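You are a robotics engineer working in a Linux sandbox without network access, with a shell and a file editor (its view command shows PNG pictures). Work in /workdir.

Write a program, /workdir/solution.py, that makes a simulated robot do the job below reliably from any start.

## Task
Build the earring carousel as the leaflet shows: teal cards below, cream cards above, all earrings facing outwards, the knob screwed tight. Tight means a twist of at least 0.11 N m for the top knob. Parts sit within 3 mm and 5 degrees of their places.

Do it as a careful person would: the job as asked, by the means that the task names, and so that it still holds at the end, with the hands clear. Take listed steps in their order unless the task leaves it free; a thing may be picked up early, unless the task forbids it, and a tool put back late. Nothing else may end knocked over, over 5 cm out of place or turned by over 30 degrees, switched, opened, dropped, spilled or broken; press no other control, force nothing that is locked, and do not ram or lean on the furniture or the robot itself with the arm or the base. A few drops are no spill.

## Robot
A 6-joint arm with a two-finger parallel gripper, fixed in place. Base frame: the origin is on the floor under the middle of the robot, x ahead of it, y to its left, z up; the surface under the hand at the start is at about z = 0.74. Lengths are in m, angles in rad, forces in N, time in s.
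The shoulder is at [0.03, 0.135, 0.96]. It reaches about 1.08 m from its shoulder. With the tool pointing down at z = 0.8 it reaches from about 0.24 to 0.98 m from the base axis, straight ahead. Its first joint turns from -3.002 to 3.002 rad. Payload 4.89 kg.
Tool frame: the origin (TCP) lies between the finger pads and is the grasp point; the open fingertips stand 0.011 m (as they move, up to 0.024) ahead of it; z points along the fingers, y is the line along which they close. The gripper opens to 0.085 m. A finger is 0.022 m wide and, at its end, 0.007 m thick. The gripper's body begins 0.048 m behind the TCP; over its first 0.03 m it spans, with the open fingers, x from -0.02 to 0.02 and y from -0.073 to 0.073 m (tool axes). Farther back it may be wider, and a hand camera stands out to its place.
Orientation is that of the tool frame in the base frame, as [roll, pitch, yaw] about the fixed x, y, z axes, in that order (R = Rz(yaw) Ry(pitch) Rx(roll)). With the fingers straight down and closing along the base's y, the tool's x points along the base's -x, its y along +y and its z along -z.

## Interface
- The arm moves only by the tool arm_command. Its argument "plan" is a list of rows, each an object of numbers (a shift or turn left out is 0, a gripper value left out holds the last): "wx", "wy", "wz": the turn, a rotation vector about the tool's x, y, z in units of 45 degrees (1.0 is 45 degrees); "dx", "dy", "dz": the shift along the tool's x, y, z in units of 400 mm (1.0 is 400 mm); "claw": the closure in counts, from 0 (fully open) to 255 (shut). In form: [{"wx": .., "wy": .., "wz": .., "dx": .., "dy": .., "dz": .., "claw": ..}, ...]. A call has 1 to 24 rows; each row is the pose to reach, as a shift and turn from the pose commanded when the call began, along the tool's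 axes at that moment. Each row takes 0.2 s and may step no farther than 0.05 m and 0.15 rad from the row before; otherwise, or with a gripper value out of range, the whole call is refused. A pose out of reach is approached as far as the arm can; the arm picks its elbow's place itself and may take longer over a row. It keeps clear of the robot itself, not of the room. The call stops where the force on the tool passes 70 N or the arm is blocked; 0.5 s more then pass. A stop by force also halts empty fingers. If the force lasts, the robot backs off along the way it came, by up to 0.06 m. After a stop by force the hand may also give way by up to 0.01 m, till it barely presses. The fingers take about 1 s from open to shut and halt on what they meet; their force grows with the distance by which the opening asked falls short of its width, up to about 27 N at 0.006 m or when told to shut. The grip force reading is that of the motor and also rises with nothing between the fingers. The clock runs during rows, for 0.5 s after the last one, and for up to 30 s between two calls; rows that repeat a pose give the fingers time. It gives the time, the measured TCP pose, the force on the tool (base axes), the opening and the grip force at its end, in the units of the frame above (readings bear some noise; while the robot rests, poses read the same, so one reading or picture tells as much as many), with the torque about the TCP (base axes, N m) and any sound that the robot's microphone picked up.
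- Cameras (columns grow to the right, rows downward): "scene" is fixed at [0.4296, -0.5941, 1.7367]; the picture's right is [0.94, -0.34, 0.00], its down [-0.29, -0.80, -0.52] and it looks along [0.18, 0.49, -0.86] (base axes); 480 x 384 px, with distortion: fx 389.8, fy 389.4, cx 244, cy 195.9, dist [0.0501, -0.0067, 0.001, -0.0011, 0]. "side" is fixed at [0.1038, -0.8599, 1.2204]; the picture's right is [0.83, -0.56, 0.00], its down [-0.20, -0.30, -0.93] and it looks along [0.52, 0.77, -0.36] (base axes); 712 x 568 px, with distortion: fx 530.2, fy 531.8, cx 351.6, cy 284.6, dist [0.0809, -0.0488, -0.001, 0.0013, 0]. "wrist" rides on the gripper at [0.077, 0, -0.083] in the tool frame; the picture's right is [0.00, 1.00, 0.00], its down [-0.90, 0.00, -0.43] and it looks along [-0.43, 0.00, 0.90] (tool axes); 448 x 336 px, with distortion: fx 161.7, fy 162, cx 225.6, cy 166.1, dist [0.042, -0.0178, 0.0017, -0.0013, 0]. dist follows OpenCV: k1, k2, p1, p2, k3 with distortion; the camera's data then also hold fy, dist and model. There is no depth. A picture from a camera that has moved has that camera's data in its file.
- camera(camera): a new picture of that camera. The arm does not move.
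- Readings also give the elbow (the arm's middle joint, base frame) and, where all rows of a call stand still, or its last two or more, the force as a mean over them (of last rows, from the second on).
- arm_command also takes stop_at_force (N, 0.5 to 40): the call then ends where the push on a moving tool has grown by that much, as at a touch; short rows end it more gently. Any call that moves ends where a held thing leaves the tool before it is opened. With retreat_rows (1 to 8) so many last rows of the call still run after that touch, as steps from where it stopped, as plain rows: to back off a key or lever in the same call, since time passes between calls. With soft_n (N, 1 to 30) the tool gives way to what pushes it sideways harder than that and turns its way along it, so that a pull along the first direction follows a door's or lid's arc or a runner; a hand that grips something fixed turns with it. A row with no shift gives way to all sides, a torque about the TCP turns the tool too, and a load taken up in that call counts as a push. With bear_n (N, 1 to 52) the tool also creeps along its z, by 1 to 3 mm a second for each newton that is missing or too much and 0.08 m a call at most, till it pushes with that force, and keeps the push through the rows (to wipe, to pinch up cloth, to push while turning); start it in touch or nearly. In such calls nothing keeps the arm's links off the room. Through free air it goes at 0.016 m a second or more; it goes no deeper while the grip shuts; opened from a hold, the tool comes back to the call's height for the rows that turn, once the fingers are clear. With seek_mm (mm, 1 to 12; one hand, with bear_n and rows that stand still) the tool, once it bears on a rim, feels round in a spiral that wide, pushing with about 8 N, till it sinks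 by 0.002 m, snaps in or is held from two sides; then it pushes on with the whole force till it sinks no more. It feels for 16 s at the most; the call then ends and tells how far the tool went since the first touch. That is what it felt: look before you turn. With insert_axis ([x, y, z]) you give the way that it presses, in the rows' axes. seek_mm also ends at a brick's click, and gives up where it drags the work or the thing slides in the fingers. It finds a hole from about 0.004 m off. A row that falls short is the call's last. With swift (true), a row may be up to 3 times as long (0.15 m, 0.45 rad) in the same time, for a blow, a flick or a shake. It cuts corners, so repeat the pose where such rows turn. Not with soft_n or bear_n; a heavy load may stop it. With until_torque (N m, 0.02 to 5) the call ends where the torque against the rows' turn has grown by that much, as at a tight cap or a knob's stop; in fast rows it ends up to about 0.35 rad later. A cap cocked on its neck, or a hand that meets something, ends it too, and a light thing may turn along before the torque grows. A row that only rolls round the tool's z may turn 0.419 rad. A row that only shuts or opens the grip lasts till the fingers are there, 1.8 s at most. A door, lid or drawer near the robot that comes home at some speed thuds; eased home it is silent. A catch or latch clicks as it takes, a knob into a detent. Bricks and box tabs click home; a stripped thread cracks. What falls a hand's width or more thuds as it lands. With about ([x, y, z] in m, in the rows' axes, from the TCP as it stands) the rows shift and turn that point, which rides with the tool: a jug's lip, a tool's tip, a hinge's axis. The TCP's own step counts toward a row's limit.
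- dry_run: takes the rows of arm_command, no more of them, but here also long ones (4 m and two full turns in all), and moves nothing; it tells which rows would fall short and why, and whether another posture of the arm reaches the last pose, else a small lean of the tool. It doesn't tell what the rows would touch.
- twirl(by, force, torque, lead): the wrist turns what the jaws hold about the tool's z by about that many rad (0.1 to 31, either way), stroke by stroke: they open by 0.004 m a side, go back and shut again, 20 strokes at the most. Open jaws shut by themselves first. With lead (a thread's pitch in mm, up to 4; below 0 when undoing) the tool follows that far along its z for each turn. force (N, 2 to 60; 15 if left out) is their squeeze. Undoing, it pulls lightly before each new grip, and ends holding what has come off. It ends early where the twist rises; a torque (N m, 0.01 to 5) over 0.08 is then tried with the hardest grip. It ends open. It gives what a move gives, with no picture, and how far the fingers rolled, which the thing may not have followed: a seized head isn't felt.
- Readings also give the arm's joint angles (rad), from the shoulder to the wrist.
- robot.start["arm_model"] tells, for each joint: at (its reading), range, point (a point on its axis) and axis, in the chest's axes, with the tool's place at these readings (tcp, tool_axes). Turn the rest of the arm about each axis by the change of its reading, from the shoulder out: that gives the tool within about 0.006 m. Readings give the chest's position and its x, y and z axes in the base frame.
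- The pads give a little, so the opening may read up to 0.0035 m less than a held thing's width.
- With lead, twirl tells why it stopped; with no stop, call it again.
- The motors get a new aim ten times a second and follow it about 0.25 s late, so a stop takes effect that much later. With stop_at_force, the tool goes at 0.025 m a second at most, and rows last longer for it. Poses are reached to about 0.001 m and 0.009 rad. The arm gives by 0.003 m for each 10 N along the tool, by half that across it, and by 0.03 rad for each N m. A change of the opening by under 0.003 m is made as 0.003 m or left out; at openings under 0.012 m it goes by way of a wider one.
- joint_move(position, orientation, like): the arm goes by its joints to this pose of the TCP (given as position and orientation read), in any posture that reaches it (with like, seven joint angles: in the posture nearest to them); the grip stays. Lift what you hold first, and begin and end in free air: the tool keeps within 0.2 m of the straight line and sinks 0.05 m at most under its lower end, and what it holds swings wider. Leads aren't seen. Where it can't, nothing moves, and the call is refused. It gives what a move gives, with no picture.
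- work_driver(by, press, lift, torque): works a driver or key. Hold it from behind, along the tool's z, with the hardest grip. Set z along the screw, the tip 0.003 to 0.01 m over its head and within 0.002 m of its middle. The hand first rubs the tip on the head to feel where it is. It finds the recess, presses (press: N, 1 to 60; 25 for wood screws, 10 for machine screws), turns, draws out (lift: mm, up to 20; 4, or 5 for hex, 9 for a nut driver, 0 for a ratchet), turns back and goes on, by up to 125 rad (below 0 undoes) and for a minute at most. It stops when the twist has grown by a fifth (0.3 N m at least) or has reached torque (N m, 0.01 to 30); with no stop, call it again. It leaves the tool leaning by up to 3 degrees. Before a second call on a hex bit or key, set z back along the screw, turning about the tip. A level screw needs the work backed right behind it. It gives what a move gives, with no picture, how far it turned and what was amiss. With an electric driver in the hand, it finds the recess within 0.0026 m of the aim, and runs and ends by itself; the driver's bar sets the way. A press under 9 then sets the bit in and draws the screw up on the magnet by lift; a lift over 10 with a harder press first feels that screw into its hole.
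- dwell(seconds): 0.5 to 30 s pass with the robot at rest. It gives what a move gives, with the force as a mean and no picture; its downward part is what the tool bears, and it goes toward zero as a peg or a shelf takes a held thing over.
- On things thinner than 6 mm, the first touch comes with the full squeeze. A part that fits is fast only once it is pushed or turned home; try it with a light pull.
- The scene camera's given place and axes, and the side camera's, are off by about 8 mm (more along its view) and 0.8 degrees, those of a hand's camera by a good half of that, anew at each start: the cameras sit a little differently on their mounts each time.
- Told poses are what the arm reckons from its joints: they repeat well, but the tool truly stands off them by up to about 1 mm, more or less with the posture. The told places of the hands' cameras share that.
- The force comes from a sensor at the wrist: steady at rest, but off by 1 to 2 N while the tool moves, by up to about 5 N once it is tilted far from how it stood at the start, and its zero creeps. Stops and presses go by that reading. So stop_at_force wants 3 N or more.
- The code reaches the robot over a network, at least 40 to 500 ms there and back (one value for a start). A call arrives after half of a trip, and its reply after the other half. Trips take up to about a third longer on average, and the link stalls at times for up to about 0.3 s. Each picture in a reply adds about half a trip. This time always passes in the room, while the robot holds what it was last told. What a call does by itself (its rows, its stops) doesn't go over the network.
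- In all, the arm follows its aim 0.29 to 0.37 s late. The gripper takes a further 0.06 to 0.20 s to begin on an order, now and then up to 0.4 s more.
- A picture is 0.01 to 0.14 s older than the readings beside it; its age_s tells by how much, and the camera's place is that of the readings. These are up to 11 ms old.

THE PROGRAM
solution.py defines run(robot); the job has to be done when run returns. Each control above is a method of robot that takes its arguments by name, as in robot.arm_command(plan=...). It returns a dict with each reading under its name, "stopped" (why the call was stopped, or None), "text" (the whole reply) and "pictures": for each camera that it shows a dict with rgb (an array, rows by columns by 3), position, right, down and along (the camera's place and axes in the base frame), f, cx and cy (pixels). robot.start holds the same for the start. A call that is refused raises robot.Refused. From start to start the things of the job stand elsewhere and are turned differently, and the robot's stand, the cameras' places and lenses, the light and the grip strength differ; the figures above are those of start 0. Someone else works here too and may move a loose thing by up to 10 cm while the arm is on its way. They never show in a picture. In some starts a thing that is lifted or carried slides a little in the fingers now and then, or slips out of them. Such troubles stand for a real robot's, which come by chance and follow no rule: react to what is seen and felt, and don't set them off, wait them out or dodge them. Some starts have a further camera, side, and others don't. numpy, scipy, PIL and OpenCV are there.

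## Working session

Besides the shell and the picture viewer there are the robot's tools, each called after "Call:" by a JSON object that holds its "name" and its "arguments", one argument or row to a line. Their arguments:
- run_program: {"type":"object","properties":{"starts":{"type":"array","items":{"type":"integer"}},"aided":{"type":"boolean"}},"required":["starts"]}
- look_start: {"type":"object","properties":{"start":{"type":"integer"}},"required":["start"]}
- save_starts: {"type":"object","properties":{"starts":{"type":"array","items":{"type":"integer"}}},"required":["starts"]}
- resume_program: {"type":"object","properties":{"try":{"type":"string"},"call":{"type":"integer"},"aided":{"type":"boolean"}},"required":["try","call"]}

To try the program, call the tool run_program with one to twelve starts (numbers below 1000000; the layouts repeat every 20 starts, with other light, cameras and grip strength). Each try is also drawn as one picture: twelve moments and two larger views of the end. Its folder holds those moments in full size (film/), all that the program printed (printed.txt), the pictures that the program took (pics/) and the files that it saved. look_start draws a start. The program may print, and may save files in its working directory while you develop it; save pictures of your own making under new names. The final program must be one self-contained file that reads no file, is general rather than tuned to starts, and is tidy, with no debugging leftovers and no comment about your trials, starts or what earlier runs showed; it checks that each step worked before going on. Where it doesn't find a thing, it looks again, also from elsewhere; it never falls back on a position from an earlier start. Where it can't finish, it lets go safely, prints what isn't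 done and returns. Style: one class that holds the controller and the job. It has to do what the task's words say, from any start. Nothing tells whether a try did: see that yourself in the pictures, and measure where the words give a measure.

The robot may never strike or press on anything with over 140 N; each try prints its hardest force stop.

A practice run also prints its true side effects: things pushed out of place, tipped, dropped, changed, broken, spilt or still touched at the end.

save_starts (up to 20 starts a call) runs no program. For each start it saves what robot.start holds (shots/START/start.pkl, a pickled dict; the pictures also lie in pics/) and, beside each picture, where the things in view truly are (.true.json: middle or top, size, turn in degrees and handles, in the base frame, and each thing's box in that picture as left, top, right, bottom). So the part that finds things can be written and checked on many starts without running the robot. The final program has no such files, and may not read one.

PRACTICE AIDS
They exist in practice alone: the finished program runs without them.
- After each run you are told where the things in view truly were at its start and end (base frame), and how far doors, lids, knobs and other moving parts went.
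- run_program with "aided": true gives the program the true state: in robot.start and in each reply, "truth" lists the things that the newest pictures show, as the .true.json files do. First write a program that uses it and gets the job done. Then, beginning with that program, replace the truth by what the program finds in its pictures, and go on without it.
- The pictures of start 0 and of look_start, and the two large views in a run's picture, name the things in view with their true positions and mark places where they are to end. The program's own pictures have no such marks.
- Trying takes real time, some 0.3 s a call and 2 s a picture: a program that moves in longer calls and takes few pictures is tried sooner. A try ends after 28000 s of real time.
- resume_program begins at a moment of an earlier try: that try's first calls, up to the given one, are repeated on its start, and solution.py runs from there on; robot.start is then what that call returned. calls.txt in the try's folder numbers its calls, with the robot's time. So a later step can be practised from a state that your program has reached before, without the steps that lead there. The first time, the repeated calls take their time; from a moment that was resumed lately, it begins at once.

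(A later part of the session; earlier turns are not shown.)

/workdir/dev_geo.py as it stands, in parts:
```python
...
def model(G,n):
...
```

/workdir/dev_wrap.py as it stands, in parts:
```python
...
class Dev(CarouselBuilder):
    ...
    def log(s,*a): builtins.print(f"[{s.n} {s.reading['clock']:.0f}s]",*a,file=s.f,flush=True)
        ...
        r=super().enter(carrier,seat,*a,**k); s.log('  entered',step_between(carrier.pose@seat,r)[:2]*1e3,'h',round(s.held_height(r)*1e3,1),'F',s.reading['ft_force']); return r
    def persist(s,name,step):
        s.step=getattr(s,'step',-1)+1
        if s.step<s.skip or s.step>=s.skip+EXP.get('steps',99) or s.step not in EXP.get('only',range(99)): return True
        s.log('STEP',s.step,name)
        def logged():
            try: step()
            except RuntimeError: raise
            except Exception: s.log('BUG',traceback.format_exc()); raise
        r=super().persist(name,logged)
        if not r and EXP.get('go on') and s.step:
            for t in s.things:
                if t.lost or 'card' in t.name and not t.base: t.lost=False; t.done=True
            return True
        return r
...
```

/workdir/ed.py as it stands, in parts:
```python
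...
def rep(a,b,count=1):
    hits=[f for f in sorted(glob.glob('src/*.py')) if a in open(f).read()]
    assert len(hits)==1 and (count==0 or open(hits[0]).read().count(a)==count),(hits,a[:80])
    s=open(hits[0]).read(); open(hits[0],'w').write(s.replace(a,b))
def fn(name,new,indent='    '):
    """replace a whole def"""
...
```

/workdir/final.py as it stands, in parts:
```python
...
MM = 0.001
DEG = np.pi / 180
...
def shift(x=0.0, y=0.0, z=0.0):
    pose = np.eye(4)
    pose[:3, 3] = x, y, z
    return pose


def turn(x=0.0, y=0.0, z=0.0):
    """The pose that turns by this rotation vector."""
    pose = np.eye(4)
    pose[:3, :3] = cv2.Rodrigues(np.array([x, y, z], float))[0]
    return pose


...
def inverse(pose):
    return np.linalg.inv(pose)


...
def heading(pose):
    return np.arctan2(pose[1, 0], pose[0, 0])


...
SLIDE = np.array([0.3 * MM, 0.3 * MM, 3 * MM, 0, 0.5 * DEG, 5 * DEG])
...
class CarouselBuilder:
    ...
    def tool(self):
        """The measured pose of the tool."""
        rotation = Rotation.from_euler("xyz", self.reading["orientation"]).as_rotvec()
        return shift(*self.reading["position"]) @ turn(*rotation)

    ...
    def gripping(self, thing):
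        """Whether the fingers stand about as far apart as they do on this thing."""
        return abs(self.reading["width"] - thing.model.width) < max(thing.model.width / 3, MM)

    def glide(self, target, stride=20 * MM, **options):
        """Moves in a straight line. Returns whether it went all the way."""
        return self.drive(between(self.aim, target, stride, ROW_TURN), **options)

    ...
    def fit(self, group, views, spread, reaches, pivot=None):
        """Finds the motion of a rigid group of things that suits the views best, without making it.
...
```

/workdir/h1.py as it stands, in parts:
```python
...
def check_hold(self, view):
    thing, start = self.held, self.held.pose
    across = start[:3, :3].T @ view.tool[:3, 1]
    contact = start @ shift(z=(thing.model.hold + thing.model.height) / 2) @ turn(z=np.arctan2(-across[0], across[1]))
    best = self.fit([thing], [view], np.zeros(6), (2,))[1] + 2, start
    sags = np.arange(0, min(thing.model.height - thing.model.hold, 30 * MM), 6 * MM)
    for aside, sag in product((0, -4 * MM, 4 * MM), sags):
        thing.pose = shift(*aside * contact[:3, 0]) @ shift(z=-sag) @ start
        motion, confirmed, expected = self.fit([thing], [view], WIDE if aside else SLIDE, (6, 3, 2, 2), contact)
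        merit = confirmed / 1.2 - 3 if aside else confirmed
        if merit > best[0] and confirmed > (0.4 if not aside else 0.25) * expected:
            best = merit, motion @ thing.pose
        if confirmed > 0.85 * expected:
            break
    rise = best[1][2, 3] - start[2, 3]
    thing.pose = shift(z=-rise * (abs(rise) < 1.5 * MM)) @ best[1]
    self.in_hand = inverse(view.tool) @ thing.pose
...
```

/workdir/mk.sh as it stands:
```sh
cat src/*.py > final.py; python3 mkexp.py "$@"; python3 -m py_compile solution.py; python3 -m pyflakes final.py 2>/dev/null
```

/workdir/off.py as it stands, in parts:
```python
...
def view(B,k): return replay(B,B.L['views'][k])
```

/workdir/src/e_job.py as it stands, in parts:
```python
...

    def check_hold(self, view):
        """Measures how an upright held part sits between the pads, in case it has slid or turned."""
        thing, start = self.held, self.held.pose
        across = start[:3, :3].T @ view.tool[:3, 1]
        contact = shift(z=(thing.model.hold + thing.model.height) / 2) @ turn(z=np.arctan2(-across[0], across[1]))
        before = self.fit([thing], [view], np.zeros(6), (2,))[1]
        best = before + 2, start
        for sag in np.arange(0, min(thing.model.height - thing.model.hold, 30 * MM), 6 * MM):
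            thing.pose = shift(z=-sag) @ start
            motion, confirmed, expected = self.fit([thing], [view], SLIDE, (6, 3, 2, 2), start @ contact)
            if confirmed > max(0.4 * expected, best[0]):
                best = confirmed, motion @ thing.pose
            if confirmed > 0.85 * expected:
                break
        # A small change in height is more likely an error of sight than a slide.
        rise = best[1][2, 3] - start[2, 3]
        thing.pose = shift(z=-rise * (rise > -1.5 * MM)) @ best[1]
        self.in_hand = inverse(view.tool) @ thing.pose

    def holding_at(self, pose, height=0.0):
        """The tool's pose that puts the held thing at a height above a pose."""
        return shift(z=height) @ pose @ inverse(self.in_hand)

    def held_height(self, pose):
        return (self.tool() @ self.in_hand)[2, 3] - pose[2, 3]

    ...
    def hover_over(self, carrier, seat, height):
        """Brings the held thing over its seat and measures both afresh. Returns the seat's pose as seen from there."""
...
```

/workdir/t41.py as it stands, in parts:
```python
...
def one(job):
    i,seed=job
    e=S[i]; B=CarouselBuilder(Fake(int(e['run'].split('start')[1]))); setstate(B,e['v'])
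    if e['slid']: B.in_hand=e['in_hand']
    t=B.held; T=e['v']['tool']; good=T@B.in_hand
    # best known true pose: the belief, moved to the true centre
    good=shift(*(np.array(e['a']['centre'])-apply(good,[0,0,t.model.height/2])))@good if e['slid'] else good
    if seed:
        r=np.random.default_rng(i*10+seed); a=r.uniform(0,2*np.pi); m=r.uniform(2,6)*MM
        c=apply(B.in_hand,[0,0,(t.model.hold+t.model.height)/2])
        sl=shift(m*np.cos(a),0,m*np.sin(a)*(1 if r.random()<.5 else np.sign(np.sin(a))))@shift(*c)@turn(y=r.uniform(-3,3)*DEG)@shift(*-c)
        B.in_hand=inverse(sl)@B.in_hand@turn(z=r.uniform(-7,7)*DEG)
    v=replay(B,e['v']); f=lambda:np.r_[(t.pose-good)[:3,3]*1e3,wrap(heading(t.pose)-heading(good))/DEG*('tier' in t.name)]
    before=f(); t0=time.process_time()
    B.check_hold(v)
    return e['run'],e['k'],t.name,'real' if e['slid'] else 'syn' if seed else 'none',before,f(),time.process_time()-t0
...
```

```bash
cd /workdir; sed -n '1,75p' src/c_arm.py; sed -n '/    def rehearse/,$p' src/c_arm.py
```

```text
# ------------------------------------------------------------------------------------------------ the robot and its job

UPPER_ARM, FOREARM, WRIST_ASIDE, WRIST_LINK, WRIST_TO_TCP = 0.425, 0.392, 0.127, 0.1, 0.242
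LINK_RADIUS = 0.05
ROLL_LIMIT = 2.9
# The higher the upper arm rises, the less it can swing before it meets the robot's body: rises, and their limits.
SWING_RIGHT = (0.64, 0.77, 1.02, 1.6, 1.7), (-2.5, -2.05, -1.75, -1.75, -1.65)
SWING_LEFT = (1.7, 1.8), (1.7, 0.5)
LEVEL = 55 * DEG
CAMERA_MOUNT = shift(0.077, 0, -0.083) @ turn(y=-25.5 * DEG) @ turn(z=QUARTER)
TABLE_HEIGHT = 0.74
TALLEST = 0.34
PEDESTAL = np.array([0.19, 0.19, 0.8])
ROWS_PER_CALL = 24
ROW_TURN = 0.125
ROW_KEYS = ("dx", "dy", "dz", "wx", "wy", "wz")
ROW_UNITS = np.array([0.4, 0.4, 0.4, np.pi / 4, np.pi / 4, np.pi / 4])
ROOM = 20 * MM
HOVER = 40 * MM
SPARE = 18 * MM
TILTS = np.array([0, 15, -15, 30, -30, 40, -40, 48]) * DEG
WIDE_TILTS = np.array([0, 25, -25, 45, -45, 60, -60, 70, -70]) * DEG
PUSH_TILTS = np.array([0, 20, -20, 42, -42]) * DEG
YAWS = np.arange(16) * np.pi / 8
ATTEMPTS = 8
PRESS_DEPTH = 3 * MM
FOOTHOLD, RUN_UP, STROKE = 10 * MM, 55 * MM, 70 * MM
TIGHT = 0.16
# How far a pose may be off along and about its axes: on the table, a card in its slot, and between the pads.
LOOSE = np.array([10 * MM, 10 * MM, 0, 0, 0, 5 * DEG])
SLACK = np.array([0.3 * MM, 1 * MM, 0.5 * MM, 0.5 * DEG, 1 * DEG, 0.5 * DEG])
SLIDE = np.array([0.3 * MM, 0.3 * MM, 3 * MM, 0, 0.5 * DEG, 5 * DEG])
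# Where to try next, in mm, when a part lands on a rim.
ROUND_OFFSETS = [(0, 0)] * 2 + [(r * np.cos(a), r * np.sin(a)) for r in (1.3, 2.6) for a in np.arange(0, 6, 1.05) + r]
CARD_OFFSETS = sorted(product((0, -1.9, 1.9), 1.5 * np.arange(-5, 6)), key=lambda at: np.abs(at) @ [2.7, 1])[:25]


class CarouselBuilder:
    """Controls the arm, keeps track of the things on the table and builds the carousel."""

    def __init__(self, robot):
        self.robot = robot
        self.reading = robot.start
        self.shoulder = np.add(robot.start["chest position"], robot.start["arm_model"]["point"][0])
        self.aim = self.tool()
        self.opening = FULL_OPENING
        self.mount = CAMERA_MOUNT
        self.gains = white_balance(pinhole(robot.start["pictures"]["wrist"]))
        self.last_view = None
        self.table = TABLE_HEIGHT
        self.things = []
        self.missed, self.poked = [], []
        self.edge, self.edge_length = shift(-1, 0, TABLE_HEIGHT) @ turn(z=np.pi), 0.0
        self.clutter_gap = np.zeros(MAP_SIZE)
        self.clutter_top = np.full(MAP_SIZE, TABLE_HEIGHT + TALLEST)
        self.held = None
        self.in_hand = None

    # -------------------------------------------------------------------------------------------- the arm

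    def tool(self):
        """The measured pose of the tool."""
        rotation = Rotation.from_euler("xyz", self.reading["orientation"]).as_rotvec()
        return shift(*self.reading["position"]) @ turn(*rotation)

    def wrist(self, pose):
        """The wrist at a tool pose: its place from the shoulder, the arm's swing, its link's way and its roll."""
        place = pose[:3, 3] - WRIST_TO_TCP * pose[:3, 2] - self.shoulder
        swing = np.arctan2(place[1], place[0]) - np.arcsin(min(WRIST_ASIDE / np.hypot(*place[:2]), 1))
        link = np.cross(pose[:3, 2], turn(z=swing)[:3, 1])
        return place, swing, link, np.arctan2(link @ pose[:3, 1], -link @ pose[:3, 0])

    def links(self, pose):
    def rehearse(self, path):
        """Has the robot check a path without moving. The end of one that it can't follow is shunned from then on."""
        poses = path[::-(len(path) // ROWS_PER_CALL + 1)][::-1]
        report = self.robot.dry_run(plan=self.plan_for(poses)).get("would fall short") or ""
        rows = [int(row) for row in re.findall(r"\d+", report.split("(")[0])]
        if len(rows) > 2 or len(poses) in rows:
            self.missed.append(path[-1])
            raise RuntimeError("the arm can't get there")

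    def travel(self, target, opening=None):
        """Goes to the target, on the way no higher than it takes to keep clear."""
        opening = self.opening if opening is None else opening
        widest, obstacles = max(self.opening, opening), self.obstacles(self.held)
        ends = [(pose, self.gaps(pose, width, obstacles, loaded=True))
                for pose, width in ((self.aim, self.opening), (target, opening))]
        points = self.stations(self.aim, target)
        for point in points[1:-1]:
            pose = self.from_polar(point)
            least = np.minimum(np.minimum(*(gaps - MM + 0.15 * separation(pose, end) for end, gaps in ends)), 15 * MM)
            for point[2] in np.arange(point[2], max(point[2] + MM, self.table + 0.5), 10 * MM):
                if np.all(self.gaps(self.within_reach(self.from_polar(point)), widest, obstacles, loaded=True) > least):
                    break
        heights = ndimage.maximum_filter1d(points[:, 2], 3)
        points[:, 2] = np.minimum(np.maximum.accumulate(heights), np.maximum.accumulate(heights[::-1])[::-1])
        corners = np.vstack([self.polar(self.aim), points, self.polar(target)])
        path = self.along(corners, (35 if self.held else 45) * MM) + [target]
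        self.rehearse(path)
        clear = np.argmax([pose[2, 3] > points[0, 2] - 10 * MM for pose in path])
        self.drive(path, [self.opening] * clear + [opening] * (len(path) - clear))

    # -------------------------------------------------------------------------------------------- keeping clear

    def obstacles(self, but=None):
        points = [apply(thing.pose, thing.model.skin) for thing in self.things if thing is not but]
        return cKDTree(np.vstack(points + [np.zeros((1, 3))]))

    def beyond_edge(self, points):
        """How far points lie beyond the table's near edge."""
        return (points[..., :2] - self.edge[:2, 3]) @ self.edge[:2, 0]

    def table_top(self):
        """The cells of the map that lie on the table and under no clutter."""
        sideways = np.abs((MAP_POINTS - self.edge[:2, 3]) @ self.edge[:2, 1])
        return (self.clutter_gap > 0) & (self.beyond_edge(MAP_POINTS) < 0) & (sideways < self.edge_length / 2)

    def room(self, but=None):
        """For each cell of the map, how far it is to anything but bare table; below zero inside such a thing."""
        bare = self.table_top()
        for thing in self.things:
            if thing is not but:
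                bare &= ~hull_of(apply(thing.pose, thing.model.skin))
        return depth_within(bare)

    def gaps(self, pose, opening, obstacles, loaded=False):
        """Margins at a pose: of reach; fingers, hand, arm and load to the things; all to furniture and clutter."""
        posture, hand = self.links(pose), hand_shape(round(opening / MM))
        arm = posture.points if posture else apply(pose, [[0, 0, -WRIST_TO_TCP]])
        # Fingertips may come close to what a part stands on, so they count as a little higher than they are.
        fingers, body = apply(pose, hand.fingers) + [0, 0, 6 * MM], apply(pose, hand.body)
        load = body[:1]
        if loaded and self.held:
            load = apply(pose @ self.in_hand, self.held.model.skin[::3])
            load = np.vstack([load, load - [0, 0, self.held.model.sag]])

        def to_things(points, radius=0.0):
            return obstacles.query(points, distance_upper_bound=ROOM + radius)[0].min() - radius

        def to_furniture(points, radius=0.0):
            to_table = apply(inverse(self.edge), points)[:, ::2].max(axis=1)
            return np.minimum(to_table, (np.abs(points) - PEDESTAL).max(axis=1)).min() - radius

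        def to_clutter(points, radius=0.0):
            cells = cells_of(points)
            return np.maximum(self.clutter_gap[cells], points[:, 2] - self.clutter_top[cells]).min() - radius

        whole = np.vstack([fingers, body, load])
        return np.minimum(ROOM, [1 if posture else -1,
                                 to_things(fingers), to_things(body), to_things(arm, LINK_RADIUS), to_things(load),
                                 *(min(to(whole), to(arm, LINK_RADIUS)) for to in (to_furniture, to_clutter))])

    def effort(self, pose, opening, obstacles, leeway=0.0):
        """How awkward a pose is; infinite if it can't be taken. Clutter is mapped too large: leeway allows for it."""
        if not self.can_reach(pose):
            return np.inf
        gaps, posture = self.gaps(pose, opening, obstacles), self.links(pose)
        if min(gaps[:-1].min(), gaps[-1] + leeway) < 4 * MM:
            return np.inf
        return (2 * np.sum((1 - gaps / ROOM) ** 2) + 0.3 * max(abs(posture.roll) - 2, 0)
                + 10 * max(0.33 - posture.span, 0, posture.span - 0.77, posture.fold - 0.65))

    def detour(self, pose):
        """A small cost for the way from where the hand is."""
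        change = np.abs(self.polar(pose) - self.polar(self.aim))
        return 0.06 * change[3] + 0.3 * change[:3].sum()
```

```bash
cd /workdir; sed -n '/    def plan_for/,/    def polar/p' src/c_arm.py
```

```text
    def plan_for(self, poses):
        """The rows that lead to these poses from the one last commanded. A turn may go on past the half."""
        steps = [step_between(self.aim, pose) for pose in poses]
        for before, step in zip(steps, steps[1:]):
            if np.linalg.norm(step[3:] - before[3:]) > np.pi:
                step[3:] -= 2 * np.pi * unit(step[3:])
        return [dict(zip(ROW_KEYS, (step / ROW_UNITS).tolist())) for step in steps]

    def drive(self, poses, openings=None, retrace=True, **options):
        """Runs the tool through these poses, one a row. Returns whether it went all the way without a touch."""
        rows = [(pose, opening) for a, b, opening in zip([self.aim] + poses, poses, openings or [None] * len(poses))
                for pose in between(a, b, 48 * MM, 0.14)]
        for first in range(0, len(rows), ROWS_PER_CALL):
            batch, widths = map(list, zip(*rows[first:first + ROWS_PER_CALL]))
            plan = self.plan_for(batch)
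            for row, opening in zip(plan, widths):
                if opening is not None:
                    self.opening, row["claw"] = opening, round(255 * (1 - opening / FULL_OPENING))
            self.reading = self.robot.arm_command(plan=plan, **options)
            stop = self.reading["stopped"]
            if stop and "as much as was asked" in stop:
                self.aim = nearest_on([self.aim] + batch, self.tool())
                return False
            if stop:
                self.aim = self.tool()
                raise RuntimeError(f"the arm {stop}")
            trail, self.aim = [self.aim] + batch, batch[-1]
            if self.held and not self.gripping(self.held):
                raise RuntimeError(f"the {self.held.name} has left the fingers")
            error = step_between(self.aim, self.tool())
            if np.linalg.norm(error[:3]) > 15 * MM or np.linalg.norm(error[3:]) > 4 * DEG:
                self.aim = self.tool()
                if retrace:
                    self.missed.append(poses[-1])
                    reached = np.argmin([separation(self.aim, pose) for pose in trail[1:]])
                    self.drive(trail[reached::-1], retrace=False)
                raise RuntimeError("the arm did not get where it was sent")
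            if not options and len(batch) > 3:
                # The commanded pose is only known by adding up the steps, so it is kept near the measured one.
                self.aim = self.aim @ nudge(error * np.where(np.abs(error) > [1.3 * MM] * 3 + [9e-3] * 3, 0.7, 0.2))
        return True

    def gripping(self, thing):
        """Whether the fingers stand about as far apart as they do on this thing."""
        return abs(self.reading["width"] - thing.model.width) < max(thing.model.width / 3, MM)

    def glide(self, target, stride=20 * MM, **options):
        """Moves in a straight line. Returns whether it went all the way."""
        return self.drive(between(self.aim, target, stride, ROW_TURN), **options)

    def rise(self, height, stride=20 * MM):
        self.glide(shift(z=height) @ self.aim, stride)

    def set_opening(self, opening):
        self.drive([self.aim] * 3, [opening] * 3)

    def within_reach(self, pose):
        """The pose, drawn towards the middle of the arm's reach or stood more upright as far as it has to be."""
        if self.links(pose):
            return pose
        distance, bearing = self.polar(pose)[:2]
        outward = np.array([4 * MM * np.sign(0.55 - distance), 0, 0, 0, 0, 0])
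        forward = -np.sign(bearing) * 6 * MM / distance * np.array([0, 1, 0, 1, 0, 0])
        for k in range(1, 75):
            for option in (self.from_polar(self.polar(pose) + k * outward), self.less_tipped(pose, max(1 - k / 50, 0)),
                           self.from_polar(self.polar(pose) + k * forward)):
                if self.links(option):
                    return option
        return pose

    def polar(self, pose):
```

```bash
cd /workdir; cp -r src src_052; cat > e10.py <<'EOF'
exec(open('ed.py').read())
fn('check_hold','''
def check_hold(self, view):
    """Measures how an upright held part sits between the pads, in case it has slid or turned."""
    thing, start = self.held, self.held.pose
    across = start[:3, :3].T @ view.tool[:3, 1]
    contact = start @ shift(z=(thing.model.hold + thing.model.height) / 2) @ turn(z=np.arctan2(-across[0], across[1]))
    best = self.fit([thing], [view], np.zeros(6), (2,))[1] + 2, start
    sags = np.arange(0, min(thing.model.height - thing.model.hold, 30 * MM), 6 * MM)
    # Only a tier's outline is wide enough to tell a slide along the pads from one downwards.
    for aside, sag in product([0, -4 * MM, 4 * MM] if "tier" in thing.name else [0], sags):
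        thing.pose = shift(*aside * contact[:3, 0]) @ shift(z=-sag) @ start
        motion, confirmed, expected = self.fit([thing], [view], SKID if aside else SLIDE, (6, 3, 2, 2), contact)
        merit, least = (confirmed / 1.2 - 3, 0.25) if aside else (confirmed, 0.4)
        if merit > best[0] and confirmed > least * expected:
            best = merit, motion @ thing.pose
        if confirmed > 0.85 * expected:
            break
    # A small change in height is more likely an error of sight than a slide.
    rise = best[1][2, 3] - start[2, 3]
    thing.pose = shift(z=-rise * (rise > -1.5 * MM)) @ best[1]
    self.in_hand = inverse(view.tool) @ thing.pose
''')
fn('enter','''
def feel_for_hole(self):
    """Bears on a rim and feels round in a spiral. Returns whether the held thing has sunk, or was in already."""
    height = self.tool()[2, 3]
    self.reading = self.robot.arm_command(plan=[{"dz": 0.0}] * 2, bear_n=6, seek_mm=4)
    self.aim = self.tool()
    inside = self.aim[2, 3] < height - 2 * MM or "two sides" in (self.reading["stopped"] or "")
    return inside and self.gripping(self.held)

def enter(self, carrier, seat, rim, depth, offsets, force):
    """Lowers the held thing until it is so deep past a rim, whose height over the seat is given.

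    Where it lands on the rim, it is measured again and tried a little aside; where it gets part way in, it is
    tried round that place with a firmer push. Returns where it is heading.
    """
    hover, queue, landings, level = rim + self.held.model.sag + 5 * MM, list(offsets), [], np.inf
    while queue and len(landings) < 30:
        offset, push = queue.pop(0), force + 2 * np.isfinite(level)
        goal = self.hover_over(carrier, seat, hover) @ shift(*np.multiply(offset, MM))
        if self.glide(self.holding_at(goal, rim + 3 * MM), 4 * MM, stop_at_force=force + 2):
            self.glide(self.holding_at(goal, rim - depth - 4 * MM), 1.6 * MM, stop_at_force=int(push))
        landings.append((self.tool()[2, 3], offset))
        (lowest, place), (highest, _) = min(landings), max(landings)
        if landings[-1][0] < max(self.holding_at(goal, rim)[2, 3], highest) - depth:
            return goal
        if self.held.name == "knob" and self.feel_for_hole():
            return goal
        if lowest < min(highest, level) - 2 * MM:
            level, queue = lowest, [tuple(place + 0.7 * np.array(near)) for near in offsets]
        self.rise(hover - self.held_height(goal))
    raise RuntimeError(f"the {self.held.name} does not go in")
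''')
rep('force + 2 * np.isfinite(level)','force if level == np.inf else force + 2')
rep('stop_at_force=int(push)','stop_at_force=push')
rep('''SLIDE = np.array([0.3 * MM, 0.3 * MM, 3 * MM, 0, 0.5 * DEG, 5 * DEG])
''','''SLIDE = np.array([0.3 * MM, 0.3 * MM, 3 * MM, 0, 0.5 * DEG, 5 * DEG])
SKID = np.array([3 * MM, 0.3 * MM, 3 * MM, 0, 2 * DEG, 5 * DEG])
''')
rep('for r in (1.3, 2.6) for a','for r in (1.3, 3.2) for a')
rep('''        contact = start @ shift(z=(thing.model.hold + thing.model.height) / 2) @ turn(z=np.arctan2(-across[0], across[1]))
''','''        contact = start @ shift(z=(thing.model.hold + thing.model.height) / 2)
        contact = contact @ turn(z=np.arctan2(-across[0], across[1]))
''')
EOF
python3 e10.py; python3 - <<'EOF'
s=open('/workdir/dev_wrap.py').read()
s=s.replace("    def persist(s,name,step):","""    def feel_for_hole(s):
        z=s.tool()[2,3]; r=super().feel_for_hole(); s.log('  FEEL',r,round((s.tool()[2,3]-z)*1e3,1),s.reading['stopped'],s.reading['ft_force'],[a['centre'] for a in s.truth if a['name'] in('top knob','carousel foot')]); return r
    def persist(s,name,step):""")
open('/workdir/dev_wrap.py','w').write(s)
EOF
sh mk.sh "dict(limit=800)"; awk 'length>120' final.py; OMP_NUM_THREADS=1 python3 t41.py; sed -n '/def drag/,/def strokes/p' src/e_job.py
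```

```text
051_start121 63 knob none [0. 0. 0. 0.] [ 0.14  0.1  -2.7  -0.  ]
051_start124 17 ring real [0.85 2.54 1.34 0.  ] [0.85 2.54 1.34 0.  ]
052_start133 21 large tier real [3.77 3.49 1.22 0.  ] [ 0.67  0.8   1.22 -7.09]
052_start135 25 large tier real [ 0.63 -0.55  5.    0.  ] [ 1.08 -0.9   0.47  0.07]
052_start135 64 knob real [0.06 0.69 2.34 0.  ] [0.41 0.59 2.34 0.  ]
ring       none 36 level rms 0.0->0.1 >2mm 0->0 z 0.0->0.0 yaw 0.0->0.0 cpu 0.0
ring       syn  36 level rms 2.9->2.9 >2mm 23->23 z 3.2->2.1 yaw 0.0->0.0 cpu 0.0
large tier none 37 level rms 0.0->0.4 >2mm 0->0 z 0.0->0.0 yaw 0.0->0.2 cpu 0.9
large tier syn  37 level rms 3.4->0.6 >2mm 26->0 z 3.0->1.9 yaw 4.1->0.5 cpu 0.9
spacer     none 36 level rms 0.0->0.2 >2mm 0->0 z 0.0->0.0 yaw 0.0->0.0 cpu 0.0
spacer     syn  36 level rms 3.6->3.5 >2mm 21->20 z 2.7->1.8 yaw 0.0->0.0 cpu 0.0
small tier none 38 level rms 0.0->0.4 >2mm 0->0 z 0.0->0.0 yaw 0.0->0.5 cpu 0.2
small tier syn  38 level rms 3.4->0.5 >2mm 23->0 z 2.9->2.0 yaw 4.3->0.5 cpu 0.2
knob       none 39 level rms 0.0->0.2 >2mm 0->0 z 0.0->0.5 yaw 0.0->0.0 cpu 0.0
knob       syn  39 level rms 2.6->2.6 >2mm 17->18 z 2.7->2.6 yaw 0.0->0.0 cpu 0.0
    def drag(self, card, motions, spots):
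        """Presses the shut fingers on a spot of a card and takes it through as many motions as there is room for.

        Returns whether any spot served.
        """
        obstacles, best = self.obstacles(card), (np.inf, [])
        for tilt, spot, yaw in product(PUSH_TILTS, spots, YAWS + np.arctan2(*card.pose[1::-1, 2])):
            start = pointing_at(apply(card.pose, spot) + [0, 0, MM], yaw, tilt)
            path = [motion @ start for motion in motions]
            cost = 30 * np.linalg.norm(spot - spots[0]) + 4 * abs(tilt) + self.detour(start)
            if cost - len(path) / 2 < best[0] and self.can_reach(shift(z=HOVER) @ start):
                efforts = (self.effort(pose, 0.0, obstacles, 20 * MM) for pose in path[::3])
                efforts = list(takewhile(np.isfinite, efforts))
                path = path[:3 * len(efforts)]
                if len(path) >= min(5, len(motions)):
                    best = min(best, (cost + np.mean(efforts) - len(path) / 2, path), key=lambda option: option[0])
        path = best[1]
        if path:
            self.travel(shift(z=HOVER / 2) @ path[0], 0.0)
            lowest = apply(path[0], hand_shape(0).fingers)[:, 2].min()
            self.glide(shift(z=self.table - lowest) @ path[0], 3 * MM, stop_at_force=3)
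            level = shift(z=self.aim[2, 3] - path[0][2, 3] - PRESS_DEPTH)
            self.drive([level @ path[0]] * 2, stop_at_force=20)
            self.drive([level @ pose for pose in path], stop_at_force=12)
            card.pose = self.aim @ inverse(level @ path[0]) @ card.pose
            self.rise(HOVER, 8 * MM)
        return bool(path)

    def shove(self, card, points, spots):
        """Slides a card along a level path."""
        lengths = lengths_along(points)
        places = resample(points, lengths, np.linspace(0, lengths[-1], int(lengths[-1] / (4 * MM)) + 2))[:72]
        return self.drag(card, [shift(*place - places[0]) for place in places], spots)

    def swivel(self, card, angle, spots):
        """Turns a flat card. It is kept sliding in small circles, so that it takes little twist."""
        centre, angles = middle(card), np.linspace(0, angle, int(abs(angle) / 0.03) + 5)
        circling = [10 * MM * np.array([np.cos(0.4 * k) - 1, np.sin(0.4 * k), 0]) for k in range(len(angles))]
        motions = [shift(*centre + aside) @ turn(z=yaw) @ shift(*-centre) for yaw, aside in zip(angles, circling)]
        return self.drag(card, motions, spots)

    def strokes(self, thing):
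```

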